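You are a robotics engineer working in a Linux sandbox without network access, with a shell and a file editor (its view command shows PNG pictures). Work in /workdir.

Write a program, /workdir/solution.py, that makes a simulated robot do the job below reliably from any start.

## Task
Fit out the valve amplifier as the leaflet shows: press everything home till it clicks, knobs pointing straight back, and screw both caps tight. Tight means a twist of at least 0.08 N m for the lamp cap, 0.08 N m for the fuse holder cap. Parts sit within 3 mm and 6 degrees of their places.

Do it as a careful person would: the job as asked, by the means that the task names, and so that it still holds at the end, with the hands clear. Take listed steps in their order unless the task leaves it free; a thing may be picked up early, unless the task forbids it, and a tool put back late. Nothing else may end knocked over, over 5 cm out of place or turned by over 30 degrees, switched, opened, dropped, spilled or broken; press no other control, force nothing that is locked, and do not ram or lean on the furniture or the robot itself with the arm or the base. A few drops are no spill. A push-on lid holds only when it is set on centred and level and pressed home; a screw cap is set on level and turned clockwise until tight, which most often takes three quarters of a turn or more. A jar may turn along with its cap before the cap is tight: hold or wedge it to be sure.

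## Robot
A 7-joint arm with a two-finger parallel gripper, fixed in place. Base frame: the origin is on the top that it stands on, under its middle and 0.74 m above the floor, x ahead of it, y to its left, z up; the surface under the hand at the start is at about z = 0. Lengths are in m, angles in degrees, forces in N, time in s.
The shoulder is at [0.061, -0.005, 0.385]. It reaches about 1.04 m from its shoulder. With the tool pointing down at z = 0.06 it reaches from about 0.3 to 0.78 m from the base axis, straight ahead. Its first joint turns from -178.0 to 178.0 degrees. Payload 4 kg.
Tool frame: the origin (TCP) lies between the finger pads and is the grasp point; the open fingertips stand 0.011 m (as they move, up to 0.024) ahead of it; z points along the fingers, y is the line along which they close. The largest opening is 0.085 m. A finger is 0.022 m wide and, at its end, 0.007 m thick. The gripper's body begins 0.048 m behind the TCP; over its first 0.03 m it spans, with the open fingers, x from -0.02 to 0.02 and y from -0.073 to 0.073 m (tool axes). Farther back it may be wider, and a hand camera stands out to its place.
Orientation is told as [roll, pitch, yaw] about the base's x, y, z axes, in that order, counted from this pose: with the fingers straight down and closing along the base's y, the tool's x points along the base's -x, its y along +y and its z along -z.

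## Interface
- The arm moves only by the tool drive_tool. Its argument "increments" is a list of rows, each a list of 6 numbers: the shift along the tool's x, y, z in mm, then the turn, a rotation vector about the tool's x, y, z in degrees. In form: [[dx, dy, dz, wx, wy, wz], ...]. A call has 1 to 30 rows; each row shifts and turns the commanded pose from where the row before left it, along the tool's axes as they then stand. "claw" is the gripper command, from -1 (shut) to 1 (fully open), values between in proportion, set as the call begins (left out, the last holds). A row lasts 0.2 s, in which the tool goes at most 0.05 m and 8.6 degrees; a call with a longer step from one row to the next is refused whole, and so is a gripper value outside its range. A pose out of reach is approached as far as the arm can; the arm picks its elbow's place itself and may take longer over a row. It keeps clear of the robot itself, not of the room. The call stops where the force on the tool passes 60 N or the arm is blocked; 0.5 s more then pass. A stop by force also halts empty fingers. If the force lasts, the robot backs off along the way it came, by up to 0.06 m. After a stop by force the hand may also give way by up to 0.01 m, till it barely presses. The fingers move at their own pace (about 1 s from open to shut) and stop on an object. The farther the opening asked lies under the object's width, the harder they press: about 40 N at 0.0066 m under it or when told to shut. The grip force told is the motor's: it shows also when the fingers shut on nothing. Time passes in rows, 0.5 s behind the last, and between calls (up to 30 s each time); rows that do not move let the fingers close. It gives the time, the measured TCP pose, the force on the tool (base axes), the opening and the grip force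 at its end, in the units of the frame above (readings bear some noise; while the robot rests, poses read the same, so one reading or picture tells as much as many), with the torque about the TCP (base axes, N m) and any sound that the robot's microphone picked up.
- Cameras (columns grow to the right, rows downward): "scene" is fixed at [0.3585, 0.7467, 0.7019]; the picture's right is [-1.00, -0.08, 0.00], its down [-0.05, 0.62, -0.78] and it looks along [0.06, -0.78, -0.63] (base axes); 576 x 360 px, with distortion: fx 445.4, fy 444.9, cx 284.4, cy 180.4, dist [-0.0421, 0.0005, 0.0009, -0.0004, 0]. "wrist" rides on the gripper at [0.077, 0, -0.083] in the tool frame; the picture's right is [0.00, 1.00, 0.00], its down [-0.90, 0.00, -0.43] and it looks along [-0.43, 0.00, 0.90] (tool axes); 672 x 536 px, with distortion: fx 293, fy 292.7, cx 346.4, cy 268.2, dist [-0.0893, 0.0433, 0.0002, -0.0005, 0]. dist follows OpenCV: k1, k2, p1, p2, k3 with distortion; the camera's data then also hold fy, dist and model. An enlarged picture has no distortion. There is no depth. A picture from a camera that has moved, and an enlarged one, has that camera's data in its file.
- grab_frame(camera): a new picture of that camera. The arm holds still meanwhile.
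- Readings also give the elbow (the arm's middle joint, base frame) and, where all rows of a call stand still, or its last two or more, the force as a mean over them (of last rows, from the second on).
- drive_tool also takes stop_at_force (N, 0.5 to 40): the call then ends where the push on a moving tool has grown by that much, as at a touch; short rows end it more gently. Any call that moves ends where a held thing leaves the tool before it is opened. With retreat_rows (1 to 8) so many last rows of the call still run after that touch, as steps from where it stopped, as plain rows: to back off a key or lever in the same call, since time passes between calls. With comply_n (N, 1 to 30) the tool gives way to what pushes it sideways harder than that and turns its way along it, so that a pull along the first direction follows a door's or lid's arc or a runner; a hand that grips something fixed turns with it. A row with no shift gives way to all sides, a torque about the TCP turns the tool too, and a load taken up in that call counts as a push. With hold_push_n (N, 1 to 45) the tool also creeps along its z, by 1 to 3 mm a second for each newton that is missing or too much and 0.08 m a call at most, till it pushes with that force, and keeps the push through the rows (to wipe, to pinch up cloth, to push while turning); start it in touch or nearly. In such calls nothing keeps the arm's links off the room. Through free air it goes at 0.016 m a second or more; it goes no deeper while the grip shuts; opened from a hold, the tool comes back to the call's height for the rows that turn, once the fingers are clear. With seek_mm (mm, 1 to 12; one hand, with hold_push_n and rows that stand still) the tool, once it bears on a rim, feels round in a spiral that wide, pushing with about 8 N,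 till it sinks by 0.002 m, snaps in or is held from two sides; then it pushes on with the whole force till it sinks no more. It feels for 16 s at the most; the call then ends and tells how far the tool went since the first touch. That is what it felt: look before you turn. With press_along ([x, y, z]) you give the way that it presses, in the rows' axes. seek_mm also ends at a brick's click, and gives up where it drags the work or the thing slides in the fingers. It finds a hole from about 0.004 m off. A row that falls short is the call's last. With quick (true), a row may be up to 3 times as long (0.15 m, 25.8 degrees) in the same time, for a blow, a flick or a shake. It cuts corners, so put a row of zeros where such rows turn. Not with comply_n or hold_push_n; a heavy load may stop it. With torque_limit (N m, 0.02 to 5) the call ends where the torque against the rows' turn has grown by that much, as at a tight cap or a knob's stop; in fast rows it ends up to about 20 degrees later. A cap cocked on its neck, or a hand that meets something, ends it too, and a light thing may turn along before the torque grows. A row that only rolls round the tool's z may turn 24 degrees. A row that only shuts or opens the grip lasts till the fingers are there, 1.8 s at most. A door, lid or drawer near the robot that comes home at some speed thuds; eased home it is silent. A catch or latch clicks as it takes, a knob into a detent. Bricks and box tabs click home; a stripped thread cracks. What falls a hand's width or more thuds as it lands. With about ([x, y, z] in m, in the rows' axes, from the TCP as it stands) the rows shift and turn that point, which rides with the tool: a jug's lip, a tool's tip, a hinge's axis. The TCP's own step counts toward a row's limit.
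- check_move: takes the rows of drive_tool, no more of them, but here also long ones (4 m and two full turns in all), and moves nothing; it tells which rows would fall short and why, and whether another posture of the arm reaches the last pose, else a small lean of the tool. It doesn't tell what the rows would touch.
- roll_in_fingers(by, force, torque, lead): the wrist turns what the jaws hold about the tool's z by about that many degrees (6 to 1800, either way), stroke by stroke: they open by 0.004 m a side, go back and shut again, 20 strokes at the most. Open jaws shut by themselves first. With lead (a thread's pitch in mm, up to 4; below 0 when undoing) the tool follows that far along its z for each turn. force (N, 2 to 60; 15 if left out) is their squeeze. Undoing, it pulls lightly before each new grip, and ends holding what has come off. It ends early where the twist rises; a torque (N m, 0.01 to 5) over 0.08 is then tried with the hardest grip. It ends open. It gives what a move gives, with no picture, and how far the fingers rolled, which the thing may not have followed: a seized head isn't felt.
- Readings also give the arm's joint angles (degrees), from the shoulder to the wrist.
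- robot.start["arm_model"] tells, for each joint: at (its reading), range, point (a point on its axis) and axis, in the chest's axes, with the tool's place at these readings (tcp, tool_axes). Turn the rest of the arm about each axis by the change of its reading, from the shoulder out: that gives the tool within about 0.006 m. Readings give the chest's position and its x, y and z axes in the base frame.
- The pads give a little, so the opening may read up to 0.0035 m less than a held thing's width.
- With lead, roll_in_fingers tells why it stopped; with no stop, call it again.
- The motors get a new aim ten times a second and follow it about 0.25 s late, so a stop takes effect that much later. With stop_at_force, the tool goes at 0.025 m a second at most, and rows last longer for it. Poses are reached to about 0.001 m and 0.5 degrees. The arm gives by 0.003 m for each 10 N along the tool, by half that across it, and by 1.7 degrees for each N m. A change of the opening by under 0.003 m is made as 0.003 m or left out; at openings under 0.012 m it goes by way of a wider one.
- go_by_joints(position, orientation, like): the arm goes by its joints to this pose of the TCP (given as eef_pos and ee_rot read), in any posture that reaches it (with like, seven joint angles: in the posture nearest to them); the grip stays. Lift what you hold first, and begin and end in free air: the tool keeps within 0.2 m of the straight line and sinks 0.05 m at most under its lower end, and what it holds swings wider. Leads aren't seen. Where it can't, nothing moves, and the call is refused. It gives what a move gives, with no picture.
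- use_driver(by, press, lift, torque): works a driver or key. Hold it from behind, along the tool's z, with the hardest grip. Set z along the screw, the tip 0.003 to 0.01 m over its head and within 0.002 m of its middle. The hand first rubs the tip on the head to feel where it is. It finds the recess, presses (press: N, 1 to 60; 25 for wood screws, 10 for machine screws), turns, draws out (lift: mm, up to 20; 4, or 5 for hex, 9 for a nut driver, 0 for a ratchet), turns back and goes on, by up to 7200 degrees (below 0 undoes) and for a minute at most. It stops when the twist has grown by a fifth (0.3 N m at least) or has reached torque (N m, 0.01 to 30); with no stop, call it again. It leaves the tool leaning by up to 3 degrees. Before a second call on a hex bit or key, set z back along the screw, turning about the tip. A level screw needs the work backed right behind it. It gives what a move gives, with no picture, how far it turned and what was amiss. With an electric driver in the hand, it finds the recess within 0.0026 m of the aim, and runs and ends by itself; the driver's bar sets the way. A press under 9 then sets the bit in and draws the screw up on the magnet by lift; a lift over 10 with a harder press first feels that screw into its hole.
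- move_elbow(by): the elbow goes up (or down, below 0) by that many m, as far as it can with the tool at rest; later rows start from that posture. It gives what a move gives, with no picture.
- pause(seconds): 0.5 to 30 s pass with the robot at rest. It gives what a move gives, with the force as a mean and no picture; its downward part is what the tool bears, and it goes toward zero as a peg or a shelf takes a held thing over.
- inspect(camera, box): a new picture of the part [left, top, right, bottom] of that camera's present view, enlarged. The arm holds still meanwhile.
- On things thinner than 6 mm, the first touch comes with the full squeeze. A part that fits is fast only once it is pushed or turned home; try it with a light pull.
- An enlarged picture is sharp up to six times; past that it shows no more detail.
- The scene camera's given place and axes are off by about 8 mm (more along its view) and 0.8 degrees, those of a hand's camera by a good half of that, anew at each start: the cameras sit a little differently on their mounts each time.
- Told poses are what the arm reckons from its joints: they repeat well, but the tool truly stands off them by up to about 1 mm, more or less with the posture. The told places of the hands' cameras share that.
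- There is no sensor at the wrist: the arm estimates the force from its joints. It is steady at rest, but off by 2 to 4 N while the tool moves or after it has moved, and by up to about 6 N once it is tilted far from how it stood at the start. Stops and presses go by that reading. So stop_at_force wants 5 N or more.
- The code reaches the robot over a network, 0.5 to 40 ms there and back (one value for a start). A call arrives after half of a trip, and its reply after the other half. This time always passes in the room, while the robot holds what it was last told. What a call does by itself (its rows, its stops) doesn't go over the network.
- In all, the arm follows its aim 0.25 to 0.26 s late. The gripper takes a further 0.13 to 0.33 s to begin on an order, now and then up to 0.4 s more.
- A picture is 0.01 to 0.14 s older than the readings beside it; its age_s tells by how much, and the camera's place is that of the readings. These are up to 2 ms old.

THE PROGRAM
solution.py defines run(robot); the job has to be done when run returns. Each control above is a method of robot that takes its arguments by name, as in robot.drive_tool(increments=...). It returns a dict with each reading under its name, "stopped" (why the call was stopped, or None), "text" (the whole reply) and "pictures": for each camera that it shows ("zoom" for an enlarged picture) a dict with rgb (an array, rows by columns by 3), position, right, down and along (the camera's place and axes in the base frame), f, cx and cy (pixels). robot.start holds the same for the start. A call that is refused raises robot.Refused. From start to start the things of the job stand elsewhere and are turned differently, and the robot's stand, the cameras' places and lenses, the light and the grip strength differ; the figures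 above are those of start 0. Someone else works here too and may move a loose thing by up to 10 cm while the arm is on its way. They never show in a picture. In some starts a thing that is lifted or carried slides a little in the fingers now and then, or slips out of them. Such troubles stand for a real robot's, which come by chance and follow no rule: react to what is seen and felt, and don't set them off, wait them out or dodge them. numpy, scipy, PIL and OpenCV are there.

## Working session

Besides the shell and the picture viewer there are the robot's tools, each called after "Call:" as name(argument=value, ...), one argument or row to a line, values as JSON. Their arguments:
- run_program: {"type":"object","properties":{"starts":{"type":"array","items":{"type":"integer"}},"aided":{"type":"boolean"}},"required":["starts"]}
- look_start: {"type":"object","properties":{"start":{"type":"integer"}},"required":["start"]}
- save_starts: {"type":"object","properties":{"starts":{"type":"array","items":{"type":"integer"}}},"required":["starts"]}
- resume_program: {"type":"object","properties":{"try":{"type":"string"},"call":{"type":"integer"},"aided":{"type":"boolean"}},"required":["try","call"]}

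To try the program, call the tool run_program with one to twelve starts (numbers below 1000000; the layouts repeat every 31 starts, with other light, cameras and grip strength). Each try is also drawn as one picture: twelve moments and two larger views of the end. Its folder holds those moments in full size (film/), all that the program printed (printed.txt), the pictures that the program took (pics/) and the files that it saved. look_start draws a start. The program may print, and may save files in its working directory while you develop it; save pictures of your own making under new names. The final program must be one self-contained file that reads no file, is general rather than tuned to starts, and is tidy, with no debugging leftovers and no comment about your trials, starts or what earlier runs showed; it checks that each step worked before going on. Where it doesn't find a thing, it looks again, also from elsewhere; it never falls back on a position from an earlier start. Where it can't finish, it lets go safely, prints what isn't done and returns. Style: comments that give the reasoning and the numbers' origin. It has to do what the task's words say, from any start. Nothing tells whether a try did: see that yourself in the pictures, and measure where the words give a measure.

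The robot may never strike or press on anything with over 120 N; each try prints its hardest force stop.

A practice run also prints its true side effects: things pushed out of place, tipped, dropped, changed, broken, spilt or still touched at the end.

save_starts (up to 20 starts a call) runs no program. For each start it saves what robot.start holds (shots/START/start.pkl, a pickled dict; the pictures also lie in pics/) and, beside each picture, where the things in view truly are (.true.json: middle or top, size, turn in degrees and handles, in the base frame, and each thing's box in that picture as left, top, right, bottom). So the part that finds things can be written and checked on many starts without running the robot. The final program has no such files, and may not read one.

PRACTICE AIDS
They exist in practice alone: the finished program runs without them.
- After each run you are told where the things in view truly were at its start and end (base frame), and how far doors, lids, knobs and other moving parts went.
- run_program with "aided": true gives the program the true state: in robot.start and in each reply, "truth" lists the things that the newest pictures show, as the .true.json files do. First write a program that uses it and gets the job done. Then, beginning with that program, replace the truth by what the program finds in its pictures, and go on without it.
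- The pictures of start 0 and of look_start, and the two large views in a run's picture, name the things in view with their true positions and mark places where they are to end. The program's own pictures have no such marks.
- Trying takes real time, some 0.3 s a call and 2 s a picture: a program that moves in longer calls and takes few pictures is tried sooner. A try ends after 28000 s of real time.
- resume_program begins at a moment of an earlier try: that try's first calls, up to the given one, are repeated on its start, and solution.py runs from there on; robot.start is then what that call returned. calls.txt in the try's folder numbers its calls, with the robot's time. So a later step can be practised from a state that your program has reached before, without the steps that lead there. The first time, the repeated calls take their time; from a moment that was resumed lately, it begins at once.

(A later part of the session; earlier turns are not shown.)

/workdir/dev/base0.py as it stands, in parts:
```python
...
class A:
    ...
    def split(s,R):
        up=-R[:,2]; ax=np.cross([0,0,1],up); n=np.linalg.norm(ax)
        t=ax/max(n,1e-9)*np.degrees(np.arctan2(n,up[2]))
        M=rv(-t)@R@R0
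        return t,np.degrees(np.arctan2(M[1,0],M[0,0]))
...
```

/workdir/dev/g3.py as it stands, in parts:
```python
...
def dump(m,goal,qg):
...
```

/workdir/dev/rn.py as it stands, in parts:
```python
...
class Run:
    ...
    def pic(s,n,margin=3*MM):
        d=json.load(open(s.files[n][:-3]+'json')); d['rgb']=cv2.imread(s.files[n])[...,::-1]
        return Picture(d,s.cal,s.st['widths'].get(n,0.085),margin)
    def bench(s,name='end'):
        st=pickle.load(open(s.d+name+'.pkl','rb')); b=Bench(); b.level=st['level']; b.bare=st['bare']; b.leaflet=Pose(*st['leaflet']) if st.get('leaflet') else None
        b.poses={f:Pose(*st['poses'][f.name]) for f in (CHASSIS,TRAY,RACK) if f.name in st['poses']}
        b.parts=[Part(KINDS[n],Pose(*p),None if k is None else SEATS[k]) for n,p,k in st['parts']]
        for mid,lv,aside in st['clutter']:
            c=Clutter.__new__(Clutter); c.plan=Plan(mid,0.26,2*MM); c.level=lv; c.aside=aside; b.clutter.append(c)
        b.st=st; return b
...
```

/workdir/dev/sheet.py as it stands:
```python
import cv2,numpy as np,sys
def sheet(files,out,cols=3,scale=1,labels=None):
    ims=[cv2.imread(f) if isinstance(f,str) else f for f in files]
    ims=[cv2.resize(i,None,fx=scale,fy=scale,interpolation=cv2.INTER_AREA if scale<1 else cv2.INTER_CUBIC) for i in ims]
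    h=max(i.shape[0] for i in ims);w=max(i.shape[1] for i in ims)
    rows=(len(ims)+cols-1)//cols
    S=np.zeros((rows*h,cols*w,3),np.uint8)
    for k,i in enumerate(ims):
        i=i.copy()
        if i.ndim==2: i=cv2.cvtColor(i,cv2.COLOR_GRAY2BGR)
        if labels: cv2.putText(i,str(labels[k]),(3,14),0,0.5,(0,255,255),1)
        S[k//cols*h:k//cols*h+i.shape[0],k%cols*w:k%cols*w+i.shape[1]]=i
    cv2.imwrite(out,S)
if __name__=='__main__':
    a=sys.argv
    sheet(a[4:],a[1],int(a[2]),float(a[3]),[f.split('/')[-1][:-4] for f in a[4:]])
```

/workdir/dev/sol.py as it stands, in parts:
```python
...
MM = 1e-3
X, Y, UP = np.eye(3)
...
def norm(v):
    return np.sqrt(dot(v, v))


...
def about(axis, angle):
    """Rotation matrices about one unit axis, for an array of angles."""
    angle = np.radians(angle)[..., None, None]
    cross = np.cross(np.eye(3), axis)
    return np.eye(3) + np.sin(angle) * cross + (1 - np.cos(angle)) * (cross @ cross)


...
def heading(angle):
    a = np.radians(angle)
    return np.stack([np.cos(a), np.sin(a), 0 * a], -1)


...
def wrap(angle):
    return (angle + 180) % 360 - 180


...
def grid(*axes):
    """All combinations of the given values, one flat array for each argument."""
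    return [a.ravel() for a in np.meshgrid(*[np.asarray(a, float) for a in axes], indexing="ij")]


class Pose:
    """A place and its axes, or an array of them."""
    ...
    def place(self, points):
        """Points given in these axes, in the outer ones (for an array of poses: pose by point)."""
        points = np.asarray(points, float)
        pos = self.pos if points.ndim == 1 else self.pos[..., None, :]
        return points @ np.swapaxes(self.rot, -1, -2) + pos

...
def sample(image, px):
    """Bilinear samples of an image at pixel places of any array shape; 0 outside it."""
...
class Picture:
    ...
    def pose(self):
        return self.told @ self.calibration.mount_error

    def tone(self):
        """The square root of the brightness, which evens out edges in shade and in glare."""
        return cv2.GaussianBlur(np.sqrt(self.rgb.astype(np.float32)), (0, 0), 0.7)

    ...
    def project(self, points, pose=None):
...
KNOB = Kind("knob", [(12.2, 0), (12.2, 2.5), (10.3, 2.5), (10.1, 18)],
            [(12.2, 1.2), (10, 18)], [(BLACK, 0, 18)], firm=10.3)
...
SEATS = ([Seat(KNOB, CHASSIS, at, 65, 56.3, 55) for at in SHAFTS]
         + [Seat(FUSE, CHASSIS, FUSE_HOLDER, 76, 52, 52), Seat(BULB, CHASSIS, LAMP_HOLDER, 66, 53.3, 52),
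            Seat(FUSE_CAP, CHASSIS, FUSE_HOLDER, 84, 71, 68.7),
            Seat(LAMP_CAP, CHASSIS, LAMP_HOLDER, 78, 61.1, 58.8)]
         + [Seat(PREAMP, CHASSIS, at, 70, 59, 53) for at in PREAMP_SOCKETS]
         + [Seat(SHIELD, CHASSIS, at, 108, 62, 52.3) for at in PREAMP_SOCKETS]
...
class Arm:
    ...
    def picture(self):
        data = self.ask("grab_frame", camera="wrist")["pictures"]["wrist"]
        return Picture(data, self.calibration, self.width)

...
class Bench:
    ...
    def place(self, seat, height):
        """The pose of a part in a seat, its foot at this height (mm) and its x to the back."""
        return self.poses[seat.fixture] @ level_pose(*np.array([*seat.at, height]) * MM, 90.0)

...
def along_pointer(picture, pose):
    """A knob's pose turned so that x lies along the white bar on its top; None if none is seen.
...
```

Call:
run_program(
  starts=[16,21,23,24,27,29,30,47],
  aided=true,
)

```text
start 16: the program ran to its end; ended at 1188 s after 759 calls; force stops 0; side effects: none; picture: runs/027_start16/film.png
truly, at the start (base frame, m): amplifier chassis middle [0.28, 0.21, 0.057], turned -90.0 degrees; preamp valve middle [0.249, 0.591, 0.041], turned -94.0 degrees; valve shield middle [0.386, -0.024, 0.02], turned 6.0 degrees; preamp valve middle [0.245, 0.531, 0.041], turned -94.0 degrees; valve shield middle [0.348, -0.115, 0.039], turned -90.0 degrees; preamp valve middle [0.204, 0.418, 0.011], turned -4.0 degrees; valve shield middle [0.348, -0.18, 0.039], turned -90.0 degrees; power valve middle [0.311, 0.586, 0.05], turned -94.0 degrees; power valve middle [0.306, 0.526, 0.05], turned -94.0 degrees; rectifier valve middle [0.302, 0.467, 0.055], turned -94.0 degrees; amplifier knob middle [0.298, -0.047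, 0.017], turned -70.0 degrees; amplifier knob middle [0.298, -0.109, 0.017], turned -125.0 degrees; amplifier knob middle [0.298, -0.171, 0.017], turned -40.0 degrees; amplifier knob middle [0.255, -0.059, 0.017], turned -100.0 degrees; amplifier knob middle [0.255, -0.121, 0.017], turned -60.0 degrees; amplifier knob middle [0.255, -0.183, 0.017], turned -145.0 degrees
truly, at the end (base frame, m): amplifier chassis middle [0.28, 0.21, 0.057], turned -90.0 degrees; valve shield middle [0.278, 0.25, 0.083], turned 165.0 degrees; valve shield middle [0.278, 0.305, 0.083], turned 13.0 degrees; preamp valve middle [0.278, 0.25, 0.081], turned -15.0 degrees; valve shield middle [0.278, 0.36, 0.083], turned 31.0 degrees; power valve middle [0.278, 0.185, 0.094], turned -166.0 degrees; power valve middle [0.278, 0.123, 0.094], turned -119.0 degrees; rectifier valve middle [0.277, 0.061, 0.099], turned -180.0 degrees; amplifier knob middle [0.212, 0.145, 0.064], turned -89.0 degrees; amplifier knob middle [0.212, 0.321, 0.064], turned -92.0 degrees; amplifier knob middle [0.212, 0.233, 0.064], turned -90.0 degrees; amplifier knob middle [0.212, 0.189, 0.064], turned -92.0 degrees; amplifier knob middle [0.212, 0.277, 0.064], turned -90.0 degrees; amplifier knob middle [0.212, 0.365, 0.064], turned -92.0 degrees; lamp cap middle [0.212, 0.095, 0.073], turned -45.0 degrees; fuse holder cap middle [0.212, 0.048, 0.079], turned -45.0 degrees
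done 19 t1188 cpu70 calls 759 rss 482 1 troubles 661:the shield has shifted

start 21: the program ran to its end; ended at 1358 s after 807 calls; force stops 0; side effects: none; picture: runs/027_start21/film.png
truly, at the start (base frame, m): amplifier chassis middle [0.28, 0.21, 0.057], turned -90.0 degrees; preamp valve middle [0.238, 0.582, 0.041], turned -90.0 degrees; valve shield middle [0.345, -0.012, 0.022], turned 127.0 degrees; preamp valve middle [0.238, 0.522, 0.041], turned -90.0 degrees; valve shield middle [0.375, -0.101, 0.022], turned -140.0 degrees; preamp valve middle [0.195, 0.43, 0.01], turned -166.0 degrees; valve shield middle [0.348, -0.18, 0.039], turned -90.0 degrees; power valve middle [0.3, 0.582, 0.05], turned -90.0 degrees; power valve middle [0.3, 0.522, 0.05], turned -90.0 degrees; rectifier valve middle [0.3, 0.462, 0.055], turned -90.0 degrees; amplifier knob middle [0.298, -0.047, 0.017], turned -70.0 degrees; amplifier knob middle [0.298, -0.109, 0.017], turned -125.0 degrees; amplifier knob middle [0.308, -0.162, 0.017], turned -174.0 degrees; amplifier knob middle [0.246, -0.066, 0.017], turned -170.0 degrees; amplifier knob middle [0.255, -0.121, 0.017], turned -60.0 degrees; amplifier knob middle [0.255, -0.183, 0.017], turned -145.0 degrees
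truly, at the end (base frame, m): amplifier chassis middle [0.28, 0.21, 0.057], turned -90.0 degrees; valve shield middle [0.278, 0.25, 0.083], turned -26.0 degrees; valve shield middle [0.278, 0.305, 0.083], turned 151.0 degrees; valve shield middle [0.278, 0.36, 0.083], turned -105.0 degrees; power valve middle [0.278, 0.123, 0.094], turned -120.0 degrees; power valve middle [0.278, 0.185, 0.094], turned -165.0 degrees; rectifier valve middle [0.278, 0.06, 0.099], turned -165.0 degrees; amplifier knob middle [0.212, 0.233, 0.064], turned -91.0 degrees; amplifier knob middle [0.212, 0.365, 0.064], turned -91.0 degrees; amplifier knob middle [0.212, 0.145, 0.064], turned -92.0 degrees; amplifier knob middle [0.212, 0.189, 0.064], turned -88.0 degrees; amplifier knob middle [0.212, 0.321, 0.064], turned -90.0 degrees; amplifier knob middle [0.212, 0.277, 0.064], turned -90.0 degrees; lamp cap middle [0.212, 0.095, 0.073], turned -45.0 degrees; fuse holder cap middle [0.212, 0.048, 0.079], turned -45.0 degrees; knob board middle [0.28, -0.114, 0.01], turned -90.0 degrees
done 19 t1358 cpu80 calls 807 rss 464 1 troubles 699:the shield has shifted

start 23: the program ran to its end; ended at 1283 s after 836 calls; force stops 0; side effects: none; picture: runs/027_start23/film.png
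truly, at the start (base frame, m): amplifier chassis middle [0.291, 0.119, 0.057], turned -90.0 degrees; preamp valve middle [0.238, 0.492, 0.041], turned -91.0 degrees; valve shield middle [0.348, -0.15, 0.039], turned -90.0 degrees; preamp valve middle [0.188, 0.394, 0.011], turned 112.0 degrees; valve shield middle [0.348, -0.215, 0.039], turned -90.0 degrees; preamp valve middle [0.237, 0.372, 0.041], turned -91.0 degrees; valve shield middle [0.348, -0.28, 0.039], turned -90.0 degrees; power valve middle [0.3, 0.491, 0.05], turned -91.0 degrees; power valve middle [0.3, 0.431, 0.05], turned -91.0 degrees; rectifier valve middle [0.299, 0.371, 0.055], turned -91.0 degrees; amplifier knob middle [0.298, -0.147, 0.017], turned -70.0 degrees; amplifier knob middle [0.298, -0.209, 0.017], turned -125.0 degrees; amplifier knob middle [0.298, -0.271, 0.017], turned -40.0 degrees; amplifier knob middle [0.255, -0.159, 0.017], turned -100.0 degrees; amplifier knob middle [0.255, -0.221, 0.017], turned -60.0 degrees; amplifier knob middle [0.255, -0.283, 0.017], turned -145.0 degrees
truly, at the end (base frame, m): amplifier chassis middle [0.291, 0.119, 0.057], turned -90.0 degrees; valve shield middle [0.288, 0.214, 0.083], turned -15.0 degrees; preamp valve middle [0.288, 0.159, 0.081], turned 15.0 degrees; valve shield middle [0.288, 0.269, 0.083], turned -44.0 degrees; valve shield middle [0.288, 0.159, 0.083], turned 0.0 degrees; power valve middle [0.289, 0.032, 0.094], turned -165.0 degrees; power valve middle [0.289, 0.094, 0.094], turned -135.0 degrees; rectifier valve middle [0.29, -0.031, 0.099], turned -164.0 degrees; amplifier knob middle [0.223, 0.098, 0.064], turned -88.0 degrees; amplifier knob middle [0.222, 0.274, 0.064], turned -91.0 degrees; amplifier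 knob middle [0.222, 0.186, 0.064], turned -90.0 degrees; amplifier knob middle [0.222, 0.23, 0.064], turned -89.0 degrees; amplifier knob middle [0.223, 0.054, 0.064], turned -90.0 degrees; amplifier knob middle [0.223, 0.142, 0.064], turned -89.0 degrees; lamp cap middle [0.224, 0.004, 0.073], turned -44.0 degrees; fuse holder cap middle [0.224, -0.043, 0.079], turned -60.0 degrees
done 19 t1283 cpu77 calls 836 rss 486 1 troubles 96:the part slipped out of the fingers

start 24: the program ran to its end; ended at 1218 s after 765 calls; force stops 0; side effects: none; picture: runs/027_start24/film.png
truly, at the start (base frame, m): amplifier chassis middle [0.289, 0.226, 0.057], turned -89.0 degrees; preamp valve middle [0.242, 0.587, 0.041], turned -93.0 degrees; valve shield middle [0.348, -0.05, 0.039], turned -90.0 degrees; preamp valve middle [0.239, 0.527, 0.041], turned -93.0 degrees; valve shield middle [0.357, -0.094, 0.022], turned 156.0 degrees; preamp valve middle [0.188, 0.489, 0.011], turned 61.0 degrees; valve shield middle [0.493, -0.102, 0.014], turned 23.0 degrees; power valve middle [0.304, 0.584, 0.05], turned -93.0 degrees; power valve middle [0.301, 0.524, 0.05], turned -93.0 degrees; rectifier valve middle [0.298, 0.464, 0.055], turned -93.0 degrees; amplifier knob middle [0.298, -0.047, 0.017], turned -70.0 degrees; amplifier knob middle [0.298, -0.109, 0.017], turned -125.0 degrees; amplifier knob middle [0.298, -0.171, 0.017], turned -40.0 degrees; amplifier knob middle [0.248, -0.076, 0.017], turned -47.0 degrees; amplifier knob middle [0.255, -0.121, 0.017], turned -60.0 degrees; amplifier knob middle [0.255, -0.183, 0.017], turned -145.0 degrees
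truly, at the end (base frame, m): amplifier chassis middle [0.289, 0.226, 0.057], turned -89.0 degrees; valve shield middle [0.284, 0.376, 0.083], turned -148.0 degrees; valve shield middle [0.286, 0.266, 0.083], turned 151.0 degrees; preamp valve middle [0.286, 0.266, 0.081], turned -14.0 degrees; valve shield middle [0.285, 0.321, 0.083], turned -143.0 degrees; power valve middle [0.288, 0.139, 0.094], turned -119.0 degrees; power valve middle [0.287, 0.201, 0.094], turned 2.0 degrees; rectifier valve middle [0.289, 0.076, 0.099], turned -104.0 degrees; amplifier knob middle [0.221, 0.204, 0.064], turned -89.0 degrees; amplifier knob middle [0.22, 0.248, 0.064], turned -88.0 degrees; amplifier knob middle [0.22, 0.291, 0.064], turned -89.0 degrees; amplifier knob middle [0.222, 0.16, 0.064], turned -89.0 degrees; amplifier knob middle [0.219, 0.335, 0.064], turned -89.0 degrees; amplifier knob middle [0.218, 0.379, 0.064], turned -89.0 degrees; lamp cap middle [0.223, 0.11, 0.073], turned -29.0 degrees; fuse holder cap middle [0.223, 0.063, 0.079], turned -44.0 degrees
done 19 t1218 cpu74 calls 765 rss 476 0 troubles

start 27: the program ran to its end; ended at 1293 s after 813 calls; force stops 0; side effects: none; picture: runs/027_start27/film.png
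truly, at the start (base frame, m): amplifier chassis middle [0.417, 0.021, 0.057], turned -135.0 degrees; preamp valve middle [0.648, 0.37, 0.01], turned 99.0 degrees; valve shield middle [0.335, -0.265, 0.014], turned -121.0 degrees; preamp valve middle [0.696, 0.336, 0.01], turned 27.0 degrees; valve shield middle [0.247, -0.295, 0.02], turned -104.0 degrees; preamp valve middle [0.566, 0.229, 0.041], turned -135.0 degrees; valve shield middle [0.25, -0.383, 0.014], turned 139.0 degrees; power valve middle [0.694, 0.27, 0.05], turned -135.0 degrees; power valve middle [0.652, 0.228, 0.05], turned -135.0 degrees; rectifier valve middle [0.609, 0.185, 0.055], turned -135.0 degrees; amplifier knob middle [0.204, -0.217, 0.017], turned -170.0 degrees; amplifier knob middle [0.161, -0.261, 0.017], turned -85.0 degrees; amplifier knob middle [0.209, -0.151, 0.017], turned -145.0 degrees; amplifier knob middle [0.166, -0.195, 0.017], turned -105.0 degrees; amplifier knob middle [0.122, -0.239, 0.017], turned 170.0 degrees; lamp cap middle [0.187, -0.11, 0.023], turned -135.0 degrees
truly, at the end (base frame, m): amplifier chassis middle [0.417, 0.021, 0.057], turned -135.0 degrees; valve shield middle [0.483, 0.09, 0.083], turned -59.0 degrees; valve shield middle [0.444, 0.051, 0.083], turned 134.0 degrees; valve shield middle [0.522, 0.129, 0.083], turned -166.0 degrees; power valve middle [0.354, -0.039, 0.094], turned -150.0 degrees; power valve middle [0.398, 0.005, 0.094], turned 165.0 degrees; rectifier valve middle [0.31, -0.083, 0.099], turned -150.0 degrees; amplifier knob middle [0.323, 0.023, 0.064], turned -135.0 degrees; amplifier knob middle [0.416, 0.117, 0.064], turned -137.0 degrees; amplifier knob middle [0.354, 0.054, 0.064], turned -135.0 degrees;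 amplifier knob middle [0.448, 0.148, 0.064], turned -135.0 degrees; amplifier knob middle [0.385, 0.086, 0.064], turned -134.0 degrees; amplifier knob middle [0.479, 0.179, 0.064], turned -137.0 degrees; lamp cap middle [0.288, -0.012, 0.073], turned -90.0 degrees; fuse holder cap middle [0.255, -0.045, 0.079], turned -90.0 degrees; knob board middle [0.187, -0.209, 0.01], turned -135.0 degrees
done 19 t1293 cpu83 calls 813 rss 482 0 troubles

start 29: the program ran to its end; ended at 1113 s after 729 calls; force stops 0; side effects: none; picture: runs/027_start29/film.png
truly, at the start (base frame, m): amplifier chassis middle [0.28, 0.21, 0.057], turned -90.0 degrees; preamp valve middle [0.238, 0.582, 0.041], turned -90.0 degrees; valve shield middle [0.51, -0.083, 0.014], turned -8.0 degrees; preamp valve middle [0.238, 0.522, 0.041], turned -90.0 degrees; preamp valve middle [0.238, 0.462, 0.041], turned -90.0 degrees; valve shield middle [0.348, -0.18, 0.039], turned -90.0 degrees; power valve middle [0.3, 0.582, 0.05], turned -90.0 degrees; power valve middle [0.3, 0.522, 0.05], turned -90.0 degrees; rectifier valve middle [0.3, 0.462, 0.055], turned -90.0 degrees; amplifier knob middle [0.298, -0.047, 0.017], turned -70.0 degrees; amplifier knob middle [0.298, -0.109, 0.017], turned -125.0 degrees; amplifier knob middle [0.298, -0.171, 0.017], turned -40.0 degrees; amplifier knob middle [0.255, -0.059, 0.017], turned -100.0 degrees; amplifier knob middle [0.255, -0.121, 0.017], turned -60.0 degrees; amplifier knob middle [0.255, -0.183, 0.017], turned -145.0 degrees; lamp cap middle [0.21, -0.045, 0.023], turned -90.0 degrees
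truly, at the end (base frame, m): amplifier chassis middle [0.28, 0.21, 0.057], turned -90.0 degrees; valve shield middle [0.278, 0.25, 0.083], turned 108.0 degrees; valve shield middle [0.278, 0.305, 0.083], turned 104.0 degrees; valve shield middle [0.278, 0.36, 0.083], turned 75.0 degrees; power valve middle [0.278, 0.123, 0.094], turned -120.0 degrees; power valve middle [0.278, 0.185, 0.094], turned -165.0 degrees; rectifier valve middle [0.278, 0.06, 0.099], turned -165.0 degrees; amplifier knob middle [0.212, 0.189, 0.064], turned -87.0 degrees; amplifier knob middle [0.212, 0.277, 0.064], turned -90.0 degrees; amplifier knob middle [0.212, 0.145, 0.064], turned -92.0 degrees; amplifier knob middle [0.212, 0.233, 0.064], turned -86.0 degrees; amplifier knob middle [0.212, 0.365, 0.064], turned -88.0 degrees; amplifier knob middle [0.212, 0.321, 0.064], turned -91.0 degrees; lamp cap middle [0.212, 0.095, 0.073], turned -45.0 degrees; fuse holder cap middle [0.212, 0.048, 0.079], turned -45.0 degrees; knob board middle [0.28, -0.115, 0.01], turned -90.0 degrees
done 19 t1114 cpu55 calls 729 rss 473 0 troubles

start 30: the program ran to its end; ended at 1290 s after 814 calls; force stops 0; side effects: none; picture: runs/027_start30/film.png
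truly, at the start (base frame, m): amplifier chassis middle [0.408, 0.011, 0.057], turned -133.0 degrees; preamp valve middle [0.65, 0.314, 0.041], turned -135.0 degrees; valve shield middle [0.281, -0.211, 0.039], turned -135.0 degrees; preamp valve middle [0.651, 0.369, 0.01], turned 61.0 degrees; valve shield middle [0.236, -0.257, 0.039], turned -135.0 degrees; preamp valve middle [0.54, 0.269, 0.01], turned 141.0 degrees; valve shield middle [0.184, -0.331, 0.022], turned -3.0 degrees; power valve middle [0.694, 0.27, 0.05], turned -135.0 degrees; power valve middle [0.652, 0.228, 0.05], turned -135.0 degrees; rectifier valve middle [0.609, 0.185, 0.055], turned -135.0 degrees; amplifier knob middle [0.248, -0.173, 0.017], turned -115.0 degrees; amplifier knob middle [0.204, -0.217, 0.017], turned -170.0 degrees; amplifier knob middle [0.161, -0.261, 0.017], turned -85.0 degrees; amplifier knob middle [0.209, -0.151, 0.017], turned -145.0 degrees; amplifier knob middle [0.166, -0.195, 0.017], turned -105.0 degrees; amplifier knob middle [0.122, -0.239, 0.017], turned 170.0 degrees
truly, at the end (base frame, m): amplifier chassis middle [0.408, 0.011, 0.057], turned -133.0 degrees; valve shield middle [0.472, 0.082, 0.083], turned -59.0 degrees; valve shield middle [0.509, 0.122, 0.083], turned -71.0 degrees; preamp valve middle [0.434, 0.041, 0.081], turned -72.0 degrees; valve shield middle [0.434, 0.041, 0.083], turned -57.0 degrees; power valve middle [0.348, -0.052, 0.094], turned -178.0 degrees; power valve middle [0.39, -0.006, 0.094], turned -133.0 degrees; rectifier valve middle [0.305, -0.097, 0.099], turned -148.0 degrees; amplifier knob middle [0.314, 0.01, 0.064], turned -131.0 degrees; amplifier knob middle [0.344, 0.042, 0.064], turned -134.0 degrees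; amplifier knob middle [0.374, 0.074, 0.064], turned -133.0 degrees; amplifier knob middle [0.404, 0.106, 0.064], turned -134.0 degrees; amplifier knob middle [0.465, 0.17, 0.064], turned -133.0 degrees; amplifier knob middle [0.434, 0.138, 0.064], turned -134.0 degrees; lamp cap middle [0.28, -0.027, 0.073], turned -1.0 degrees; fuse holder cap middle [0.248, -0.061, 0.079], turned -118.0 degrees
done 19 t1290 cpu76 calls 814 rss 489 0 troubles

start 47: the program ran to its end; ended at 1212 s after 774 calls; force stops 0; side effects: none; picture: runs/027_start47/film.png
truly, at the start (base frame, m): amplifier chassis middle [0.28, 0.21, 0.057], turned -90.0 degrees; preamp valve middle [0.249, 0.591, 0.041], turned -94.0 degrees; valve shield middle [0.386, -0.024, 0.02], turned 6.0 degrees; preamp valve middle [0.245, 0.531, 0.041], turned -94.0 degrees; valve shield middle [0.348, -0.115, 0.039], turned -90.0 degrees; preamp valve middle [0.204, 0.418, 0.011], turned -4.0 degrees; valve shield middle [0.348, -0.18, 0.039], turned -90.0 degrees; power valve middle [0.311, 0.586, 0.05], turned -94.0 degrees; power valve middle [0.306, 0.526, 0.05], turned -94.0 degrees; rectifier valve middle [0.302, 0.466, 0.055], turned -94.0 degrees; amplifier knob middle [0.298, -0.047, 0.017], turned -70.0 degrees; amplifier knob middle [0.298, -0.109, 0.017], turned -125.0 degrees; amplifier knob middle [0.298, -0.171, 0.017], turned -40.0 degrees; amplifier knob middle [0.255, -0.059, 0.017], turned -100.0 degrees; amplifier knob middle [0.255, -0.121, 0.017], turned -60.0 degrees; amplifier knob middle [0.255, -0.183, 0.017], turned -145.0 degrees
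truly, at the end (base frame, m): amplifier chassis middle [0.28, 0.21, 0.057], turned -90.0 degrees; valve shield middle [0.278, 0.25, 0.083], turned 168.0 degrees; valve shield middle [0.278, 0.36, 0.083], turned 14.0 degrees; valve shield middle [0.278, 0.305, 0.083], turned -136.0 degrees; power valve middle [0.278, 0.123, 0.094], turned -120.0 degrees; power valve middle [0.278, 0.185, 0.094], turned -135.0 degrees; rectifier valve middle [0.277, 0.06, 0.099], turned -166.0 degrees; amplifier knob middle [0.212, 0.145, 0.064], turned -90.0 degrees; amplifier knob middle [0.212, 0.233, 0.064], turned -92.0 degrees; amplifier knob middle [0.212, 0.277, 0.064], turned -90.0 degrees; amplifier knob middle [0.212, 0.189, 0.064], turned -90.0 degrees; amplifier knob middle [0.212, 0.365, 0.064], turned -88.0 degrees; amplifier knob middle [0.212, 0.321, 0.064], turned -90.0 degrees; lamp cap middle [0.212, 0.095, 0.073], turned -45.0 degrees; fuse holder cap middle [0.212, 0.048, 0.079], turned -45.0 degrees; knob board middle [0.28, -0.115, 0.01], turned -90.0 degrees
done 19 t1212 cpu67 calls 774 rss 485 1 troubles 671:the shield has shifted
```

```bash
cd /workdir; awk '/== seat 0/,/== seat 1 /' runs/027_start23/ev.txt | cut -c1-150; echo; for r in 027_start29 026_start28; do awk '/== seat 0/,/== seat 6/' runs/$r/ev.txt | grep -v "refit\|grip\|== seat" | cut -c1-130; echo; done
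```

```text
86 t152 == seat 0 knob
86 t152 PLAN knob (255 -219 17) up0 c0.2 a0 h3 tilt0 -> seat cpu0
90 t158  glance knob 89/76 d (0.5 -0.4 -0.0) a0.1 z8.2 ptr 29.7 T(1.4 0.6 0.2)/0 
94 t164  grip w20.8/21.0 f42 off (-0.3 -0.4 -0.3)
96 t169 STOP stopped in row 19: the held thing left the tool; the commanded pose is now the measured one
96 t169 TROUBLE the part slipped out of the fingers
124 t203 study (249.9 255.9) missing {'knob': 1}
134 t224 examine knob (326 213 62) LY-47/89 82/50 ok T(-0.4 1.0 0.5)/90
134 t224 PLAN knob (298 -207 17) up0 c0.2 a0 h3 tilt0 -> seat cpu0
138 t233  glance knob 90/80 d (0.6 -0.4 -0.0) a0.1 z8.2 ptr -35.4 T(1.3 0.6 0.2)/0 
142 t238  grip w20.0/21.0 f42 off (-0.2 -0.6 0.3)
146 t247  held 96/77 d (-0.8 0.1 -1.8) a3.5 spin0.3 TAKEN T(-0.5 -0.8 -1.6)/1
147 t247  refit s0.82 (-0.1 -0.2 0.0) 0.02
151 t251  trued by 0.0 left -0.2
154 t255  inserted foot (-0.3 -0.0 53.3) clicks 1
157 t257  glance knob 92/87 d (0.4 0.1 -0.5) a1.5 z54.5 ptr -1.5 T(0.6 -0.4 -0.5)/0 
157 t257 == seat 1 knob

82 t133 PLAN knob (255 -120 16) up0 c0.6 a15 h7 tilt15 -> seat cpu0
86 t142  glance knob 88/66 d (0.5 0.4 -0.0) a0.1 z7.5 ptr 30.0 T(1.1 1.0 -0.5)/0 
94 t155  held 94/44 d (0.3 -0.2 -0.0) a2.9 spin-1.8 TAKEN T(0.3 1.1 -1.2)/0
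99 t158  trued by 0.0 left 0.3
102 t162  inserted foot (-0.2 0.0 54.7) clicks 1
105 t165  glance knob 92/68 d (0.1 -0.0 -0.6) a1.4 z54.3 ptr 2.4 T(0.9 0.6 -0.7)/0 
105 t165 PLAN knob (255 -182 16) up0 c0.4 a8 h3 tilt8 -> seat cpu0
109 t172  glance knob 86/74 d (0.1 0.3 -0.0) a0.1 z7.5 ptr -55.0 T(0.9 1.0 -0.5)/0 
117 t186  held 91/53 d (-0.4 -0.4 -0.9) a3.5 spin1.6 TAKEN T(0.2 0.6 -1.0)/0
122 t189  trued by 0.0 left 0.5
124 t192  inserted foot (-0.2 -0.5 54.6) clicks 1
127 t194  glance knob 94/74 d (0.2 0.2 -0.8) a1.6 z54.0 ptr -1.8 T(0.8 0.9 -1.0)/0 
127 t194 PLAN knob (298 -108 16) up0 c0.4 a8 h3 tilt8 -> seat cpu0
131 t200  glance knob 93/79 d (0.5 -0.2 -0.0) a0.1 z7.5 ptr -35.1 T(1.0 0.5 -0.5)/0 
139 t213  held 95/72 d (-0.5 0.1 -0.5) a1.5 spin-0.3 TAKEN T(0.5 1.0 -1.0)/1
144 t216  trued by 0.0 left -0.1
147 t220  inserted foot (0.4 -0.1 54.6) clicks 1
150 t223  glance knob 91/86 d (0.4 -0.1 -0.7) a1.4 z54.0 ptr 0.2 T(0.9 0.7 -1.0)/0 
150 t223 PLAN knob (255 -58 16) up0 c0.6 a15 h7 tilt15 -> seat cpu0
154 t228  glance knob 92/74 d (0.8 0.5 -0.0) a0.1 z7.4 ptr -9.9 T(1.3 0.9 -0.6)/0 
162 t239  held 93/25 d (-0.7 0.2 0.1) a1.8 spin-4.1 TAKEN T(1.0 0.4 -0.5)/0
167 t242  trued by 0.0 left None
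169 t245  inserted foot (0.3 -0.2 55.0) clicks 1
172 t248  glance knob 94/70 d (0.4 -0.2 -0.4) a1.3 z54.4 ptr 4.1 T(0.8 0.6 -0.6)/0 
172 t248 PLAN knob (298 -46 16) up0 c0.5 a15 h7 tilt15 -> seat cpu1
176 t254  glance knob 94/68 d (0.4 0.5 -0.0) a0.1 z7.5 ptr 19.9 T(0.9 1.0 -0.5)/0 
184 t264  held 96/24 d (-0.4 0.2 -0.4) a2.7 spin-3.1 TAKEN T(0.2 1.0 -1.4)/0
189 t268  trued by 0.0 left None
192 t272  inserted foot (-0.2 -0.2 54.7) clicks 1
195 t274  glance knob 94/58 d (0.5 -0.2 -0.3) a1.4 z54.5 ptr 3.1 T(1.1 0.5 -0.5)/0 
195 t274 PLAN knob (298 -170 16) up0 c3.0 a0 h3 tilt0 -> stand cpu1
199 t282  glance knob 73/80 d (0.9 0.3 -0.0) a0.1 z7.8 ptr 50.0 T(1.6 1.0 -0.2)/0 
207 t293  held 89/60 d (-1.0 0.4 -0.7) a1.3 spin-12.9 TAKEN T(1.0 0.8 -1.2)/0
212 t299  glance knob 97/85 d (-0.2 0.0 -0.0) a2.1 z-1.1 ptr -13.0 T(0.4 1.2 -1.1)/0 
212 t299 PLAN knob (450 -239 7) up2 c0.5 a15 h7 tilt17 -> seat cpu0
216 t304  glance knob 95/53 d (-0.0 0.2 -0.0) a0.1 z-1.2 ptr -14.0 T(0.4 1.5 -1.2)/0 
224 t316  held 89/57 d (0.3 0.3 0.1) a4.2 spin2.2 TAKEN T(0.5 0.5 -1.3)/2
229 t319  trued by 0.0 left -0.5
232 t323  inserted foot (-0.4 -0.2 54.8) clicks 1
235 t326  glance knob 94/64 d (0.2 -0.0 -0.4) a1.6 z54.4 ptr -2.1 T(1.0 0.9 -0.6)/0 

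100 t179 PLAN knob (296 -107 17) up0 c1.2 a8 h10 tilt8 -> seat cpu0
105 t189  glance knob 71/77 d (0.7 -0.2 -0.0) a0.1 z8.6 ptr -35.0 T(-0.5 0.9 0.6)/0 
113 t203  held 96/73 d (-0.8 -0.2 -1.0) a1.6 spin-0.2 TAKEN T(-0.8 -0.1 -0.7)/0
118 t207  trued by 0.0 left 0.2
120 t209  inserted foot (-0.1 0.1 54.5) clicks 1
123 t212  glance knob 94/81 d (0.4 -0.3 -0.6) a1.8 z55.0 ptr 0.3 T(0.0 0.1 0.0)/0 
123 t212 PLAN knob (253 -119 17) up0 c1.3 a15 h10 tilt15 -> seat cpu0
127 t219  glance knob 71/69 d (0.8 -0.3 -0.0) a0.1 z8.7 ptr 29.9 T(-0.2 1.0 0.7)/0 
135 t232  held 99/20 d (-0.7 0.1 -0.4) a2.9 spin-0.9 TAKEN T(-0.4 0.4 0.2)/0
140 t235  trued by 0.0 left 0.3
142 t238  inserted foot (-0.3 0.2 54.6) clicks 1
145 t240  glance knob 90/45 d (0.6 -0.1 -0.3) a1.7 z55.3 ptr 1.3 T(-0.0 0.2 0.3)/0 
145 t240 PLAN knob (296 -169 17) up0 c1.3 a0 h10 tilt0 -> seat cpu0
149 t247  glance knob 82/73 d (0.5 0.0 -0.0) a0.1 z8.6 ptr 50.0 T(-0.8 1.1 0.6)/0 
157 t259  held 98/54 d (-0.5 0.2 -0.9) a1.1 spin-0.4 TAKEN T(-1.0 0.6 -0.9)/0
162 t262  trued by 0.0 left 1.1
165 t266  inserted foot (0.4 -0.3 53.7) clicks 1
168 t269  glance knob 95/78 d (-0.2 0.8 -0.6) a2.9 z55.1 ptr 1.4 T(-0.8 0.7 0.0)/0 
168 t269 PLAN knob (297 -45 17) up0 c1.3 a15 h10 tilt15 -> seat cpu0
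172 t275  glance knob 88/71 d (0.9 0.1 -0.0) a0.1 z8.9 ptr 20.0 T(-0.0 1.1 0.9)/0 
180 t285  held 91/26 d (-0.9 0.1 -0.9) a1.9 spin0.0? TAKEN T(-0.4 0.9 -0.2)/0
190 t291  trued by 4.0 left -6.6
193 t295  inserted foot (0.5 -0.0 54.6) clicks 1
196 t298  glance knob 94/71 d (0.4 -0.4 -0.4) a1.1 z55.2 ptr 3.9 T(-0.3 0.1 0.2)/0 
196 t298 PLAN knob (254 -58 17) up0 c1.3 a15 h10 tilt15 -> seat cpu0
200 t302  glance knob 86/70 d (0.6 -0.3 -0.0) a0.1 z8.7 ptr -10.0 T(-0.2 0.7 0.7)/0 
208 t312  held 92/38 d (-0.8 -0.1 -0.7) a1.5 spin0.6 TAKEN T(-0.4 0.1 -0.5)/1
213 t316  trued by 0.0 left -0.7
216 t319  inserted foot (0.4 -0.4 55.0) clicks 1
219 t322  glance knob 93/72 d (0.0 -0.2 -0.6) a1.6 z55.0 ptr -0.4 T(-0.8 0.4 -0.1)/0 
219 t322 PLAN knob (253 -181 17) up0 c1.2 a15 h10 tilt15 -> seat cpu0
223 t328  glance knob 87/64 d (0.7 -0.4 -0.0) a0.1 z8.5 ptr -55.1 T(-0.4 0.8 0.5)/0 
231 t340  held 95/55 d (-0.2 0.2 -0.5) a3.0 spin1.7 TAKEN T(-0.4 1.3 -0.0)/0
236 t343  trued by 0.0 left -0.7
239 t347  inserted foot (-0.1 -0.1 54.7) clicks 1
242 t350  glance knob 93/70 d (0.1 -0.0 -0.3) a1.6 z55.2 ptr -2.5  
```

View /workdir/runs/027_start29/film.png

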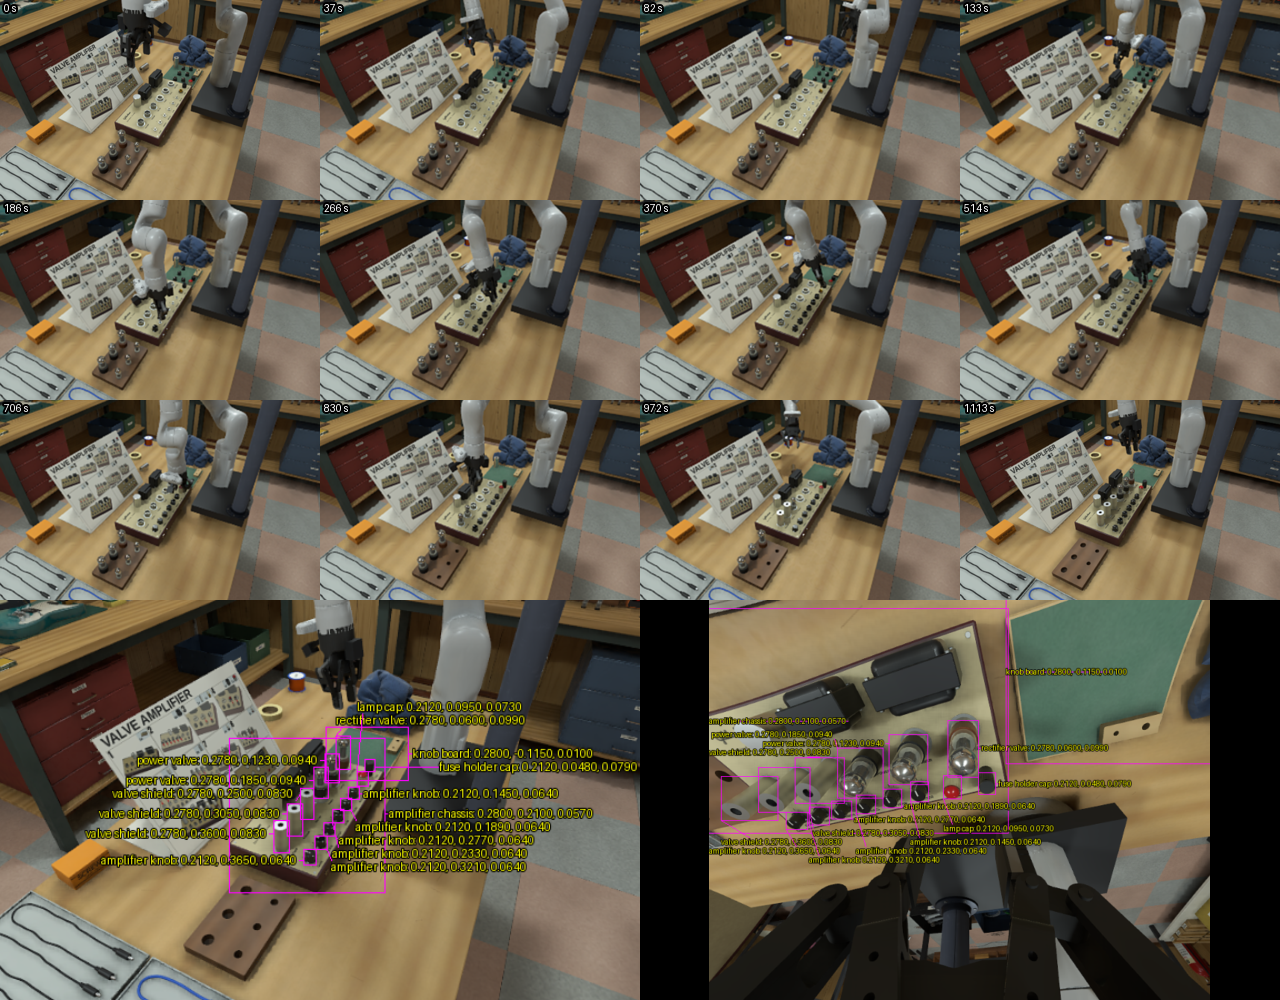

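```bash
cd /workdir; awk '$1>=160 && $1<=169' runs/027_start29/log.txt | cut -c1-150; python3 dev/rn.py 4 0.5 27:29 99 162 167 189 26:28 180 186 188 190
```

```text
160 drive incre=11 t 238.1 [211.6, 232.5, 118.5] [0, -15, 180] F [1.2, -2.5, 0.4] Tz -0.04 w 20.8 39 q [32, 38, -17, 129, -1, 24, -46]  
161 drive incre=1 t 238.9 [211.5, 232.6, 109.0] [0, -15, -180] F [-0.5, -0.5, 0.7] Tz 0.05 w 20.8 38 q [33, 40, -16, 129, -1, 23, -46]  
162 inspect
163 grab_frame
164 drive incre=2 t 240.1 [211.6, 233.0, 103.4] [0, -14, -176] F [-1.0, 0.9, 0.5] Tz 0.15 w 20.8 38 q [35, 40, -15, 129, 1, 21, -46]  
165 drive incre=2 t 241.0 [210.8, 232.5, 98.9] [0, -14, -176] F [0.8, 0.2, 0.5] Tz 0.02 w 20.8 39 q [36, 41, -15, 130, 2, 20, -46]  
166 drive incre=5 stop_=7.0 t 242.5 [211.9, 233.3, 86.5] [0, -13, -176] F [0.1, -1.2, 5.0] Tz 0.06 w 20.8 39 q [36, 43, -14, 130, 2, 18, -46]  
167 inspect
168 drive incre=4 hold_=16 t 243.9 [212.2, 233.1, 85.2] [0, -13, -176] F [-0.4, -1.8, 13.7] Tz 0.15 w 20.8 39 q [36, 43, -14, 130, 2, 18, -46] snap 
169 drive incre=3 hold_=3 t 245.1 [212.2, 233.0, 85.2] [0, -13, -176] F [-0.5, -0.6, 1.4] Tz 0.2 w 20.8 39 q [36, 43, -14, 130, 2, 17, -45]  
```

View /workdir/view/a.png

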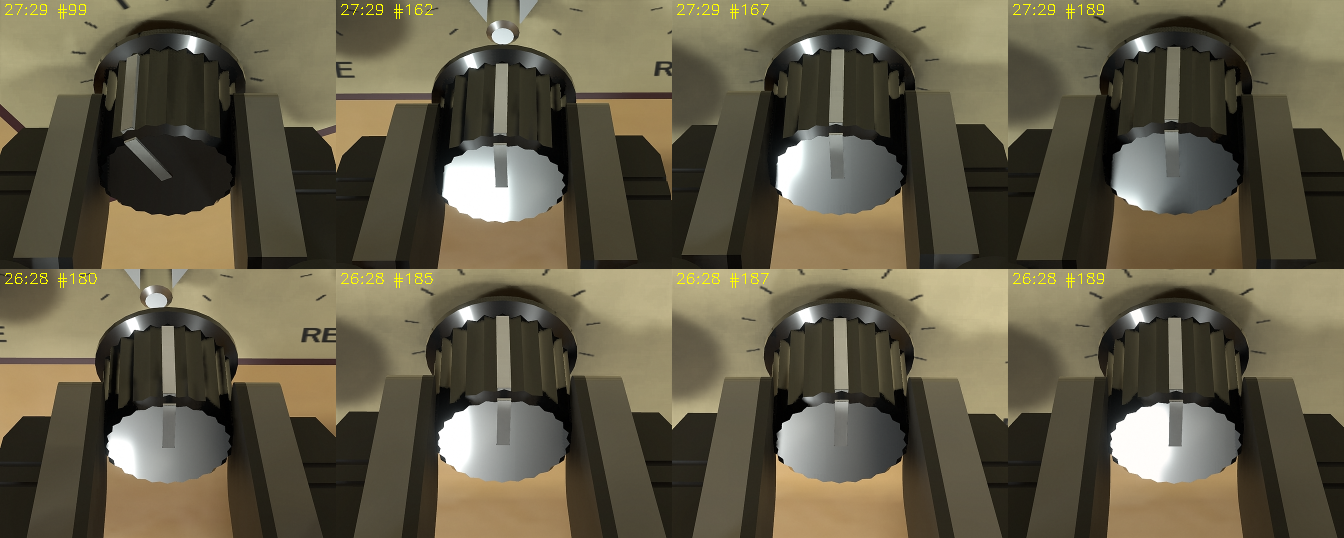

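```bash
cd /workdir/dev; cat > k2.py <<'E'
from rn import *
import re
def along2(picture, pose, power=0.5):
    light = picture.tone().mean(-1)
    def contrast(angles, asides):
        along, across = heading(angles)[:, None, None], heading(angles + 90)[:, None, None]
        points = (np.arange(2.5, 8.3, 0.25)[:, None] * along + UP * (KNOB.length + 0.3)
                  + (asides[:, None] + [-1.05, -0.55, 0.55, 1.05])[..., None, None] * across)
        seen = sample(light, picture.project(pose.place(points * MM)))
        steps = seen[:, [1, 2]] - seen[:, [0, 3]]
        return np.abs((np.sign(steps) * np.sqrt(np.abs(steps))).mean(-1)).prod(-1)
    angles, asides = grid(np.arange(0, 360, 3), np.arange(-1.2, 1.3, 0.15))
    rough = angles[contrast(angles, asides).argmax()]
    angles, asides = grid(rough + np.arange(-12, 12.1, 0.3), np.arange(-1.6, 1.61, 0.04))
    scores = contrast(angles, asides)
    return wrap((pose @ Pose(rot=about(UP, angles[scores > 0.9 * scores.max()].mean()))).yaw), scores.max()
data=[]
for d in sorted(glob.glob('/workdir/runs/02[467]_*/')):
    name='%d:%s'%(int(d.split('/')[-2][:3]),d.split('start')[-1][:-1]); R=Run(name); b=R.bench(); seat=None; last=0
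    for l in open(d+'ev.txt'):
        n=int(l.split()[0])
        if '== seat' in l: seat=SEATS[int(l.split()[4])]
        if ' refit' in l: last=n
        if 'trued' in l:
            for k in [k for k in R.files if last<k<=n]:
                snug=b.place(seat,seat.snug); T=[t for t in R.st['truths'][k] if t['name']=='amplifier knob' and norm((t['centre']-snug.pos)[:2])<0.005]
                if not T: continue
                P=R.pic(k); key=[x for x in T[0] if x.startswith(('turn','yaw'))][0]; true=T[0][key]+90
                o=along_pointer(P,snug); a,s=along2(P,snug)
                data.append((name,k,wrap(o.yaw-true) if o else np.nan,wrap(a-true),s))
pickle.dump(data,open('k2.pkl','wb'))
o=np.array([x[2] for x in data]); n=np.array([x[3] for x in data]); print(len(data),'old none',np.isnan(o).sum(),'rms',np.sqrt(np.nanmean(o**2)),'new',np.sqrt(np.mean(n**2)),'mean',n.mean(), 'score pct',np.percentile([x[4] for x in data],[0,2,10,50]))
for x in data:
    if not abs(x[2])<2 or abs(x[3])>2 or x[4]<.5: print(x[0],x[1],np.round(x[2:],2))
E
python3 k2.py
```

```text
148 old none 12 rms 1.5477085816490392 new 34.77350931804669 mean 3.558013651910638 score pct [0.25356022 0.39484247 0.88285166 3.54231036]
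24:11 214 [-3.39  3.6   1.58]
24:12 197 [   nan 161.88   0.82]
24:14 582 [-2.95 -0.12  0.89]
24:28 208 [   nan 168.29   0.88]
24:3 311 [2.19 2.19 4.35]
24:7 207 [ nan 0.21 0.4 ]
24:7 229 [  nan -0.87  0.5 ]
26:15 186 [  nan -0.24  0.66]
26:16 243 [-4.93  0.06  1.96]
26:16 245 [ nan 0.13 1.05]
26:19 111 [    nan -120.2     0.25]
26:19 133 [5.44 5.38 2.04]
26:28 185 [-7.31  3.96  0.89]
26:28 187 [3.22 2.91 0.62]
26:7 185 [  nan -2.61  0.31]
26:7 208 [2.11 2.11 3.53]
27:16 205 [1.06 2.35 1.9 ]
27:16 207 [ 4.46 -2.15  1.54]
27:23 174 [   4.62 -179.97    0.57]
27:23 176 [   nan -20.63   0.32]
27:23 178 [  6.28 154.17   0.44]
27:27 153 [2.07 2.07 4.53]
27:29 167 [  nan 17.12  0.43]
27:29 189 [   nan 167.48   0.6 ]
27:47 210 [   nan 157.71   0.92]
```

```bash
cd /workdir; python3 dev/rn.py 4 0.4 24:11 214 24:12 197 24:14 582 24:7 207 26:19 111 133 27:23 174 176 24:3 311 26:7 208 27:16 207 27:27 153
```

```text
(no output)
```

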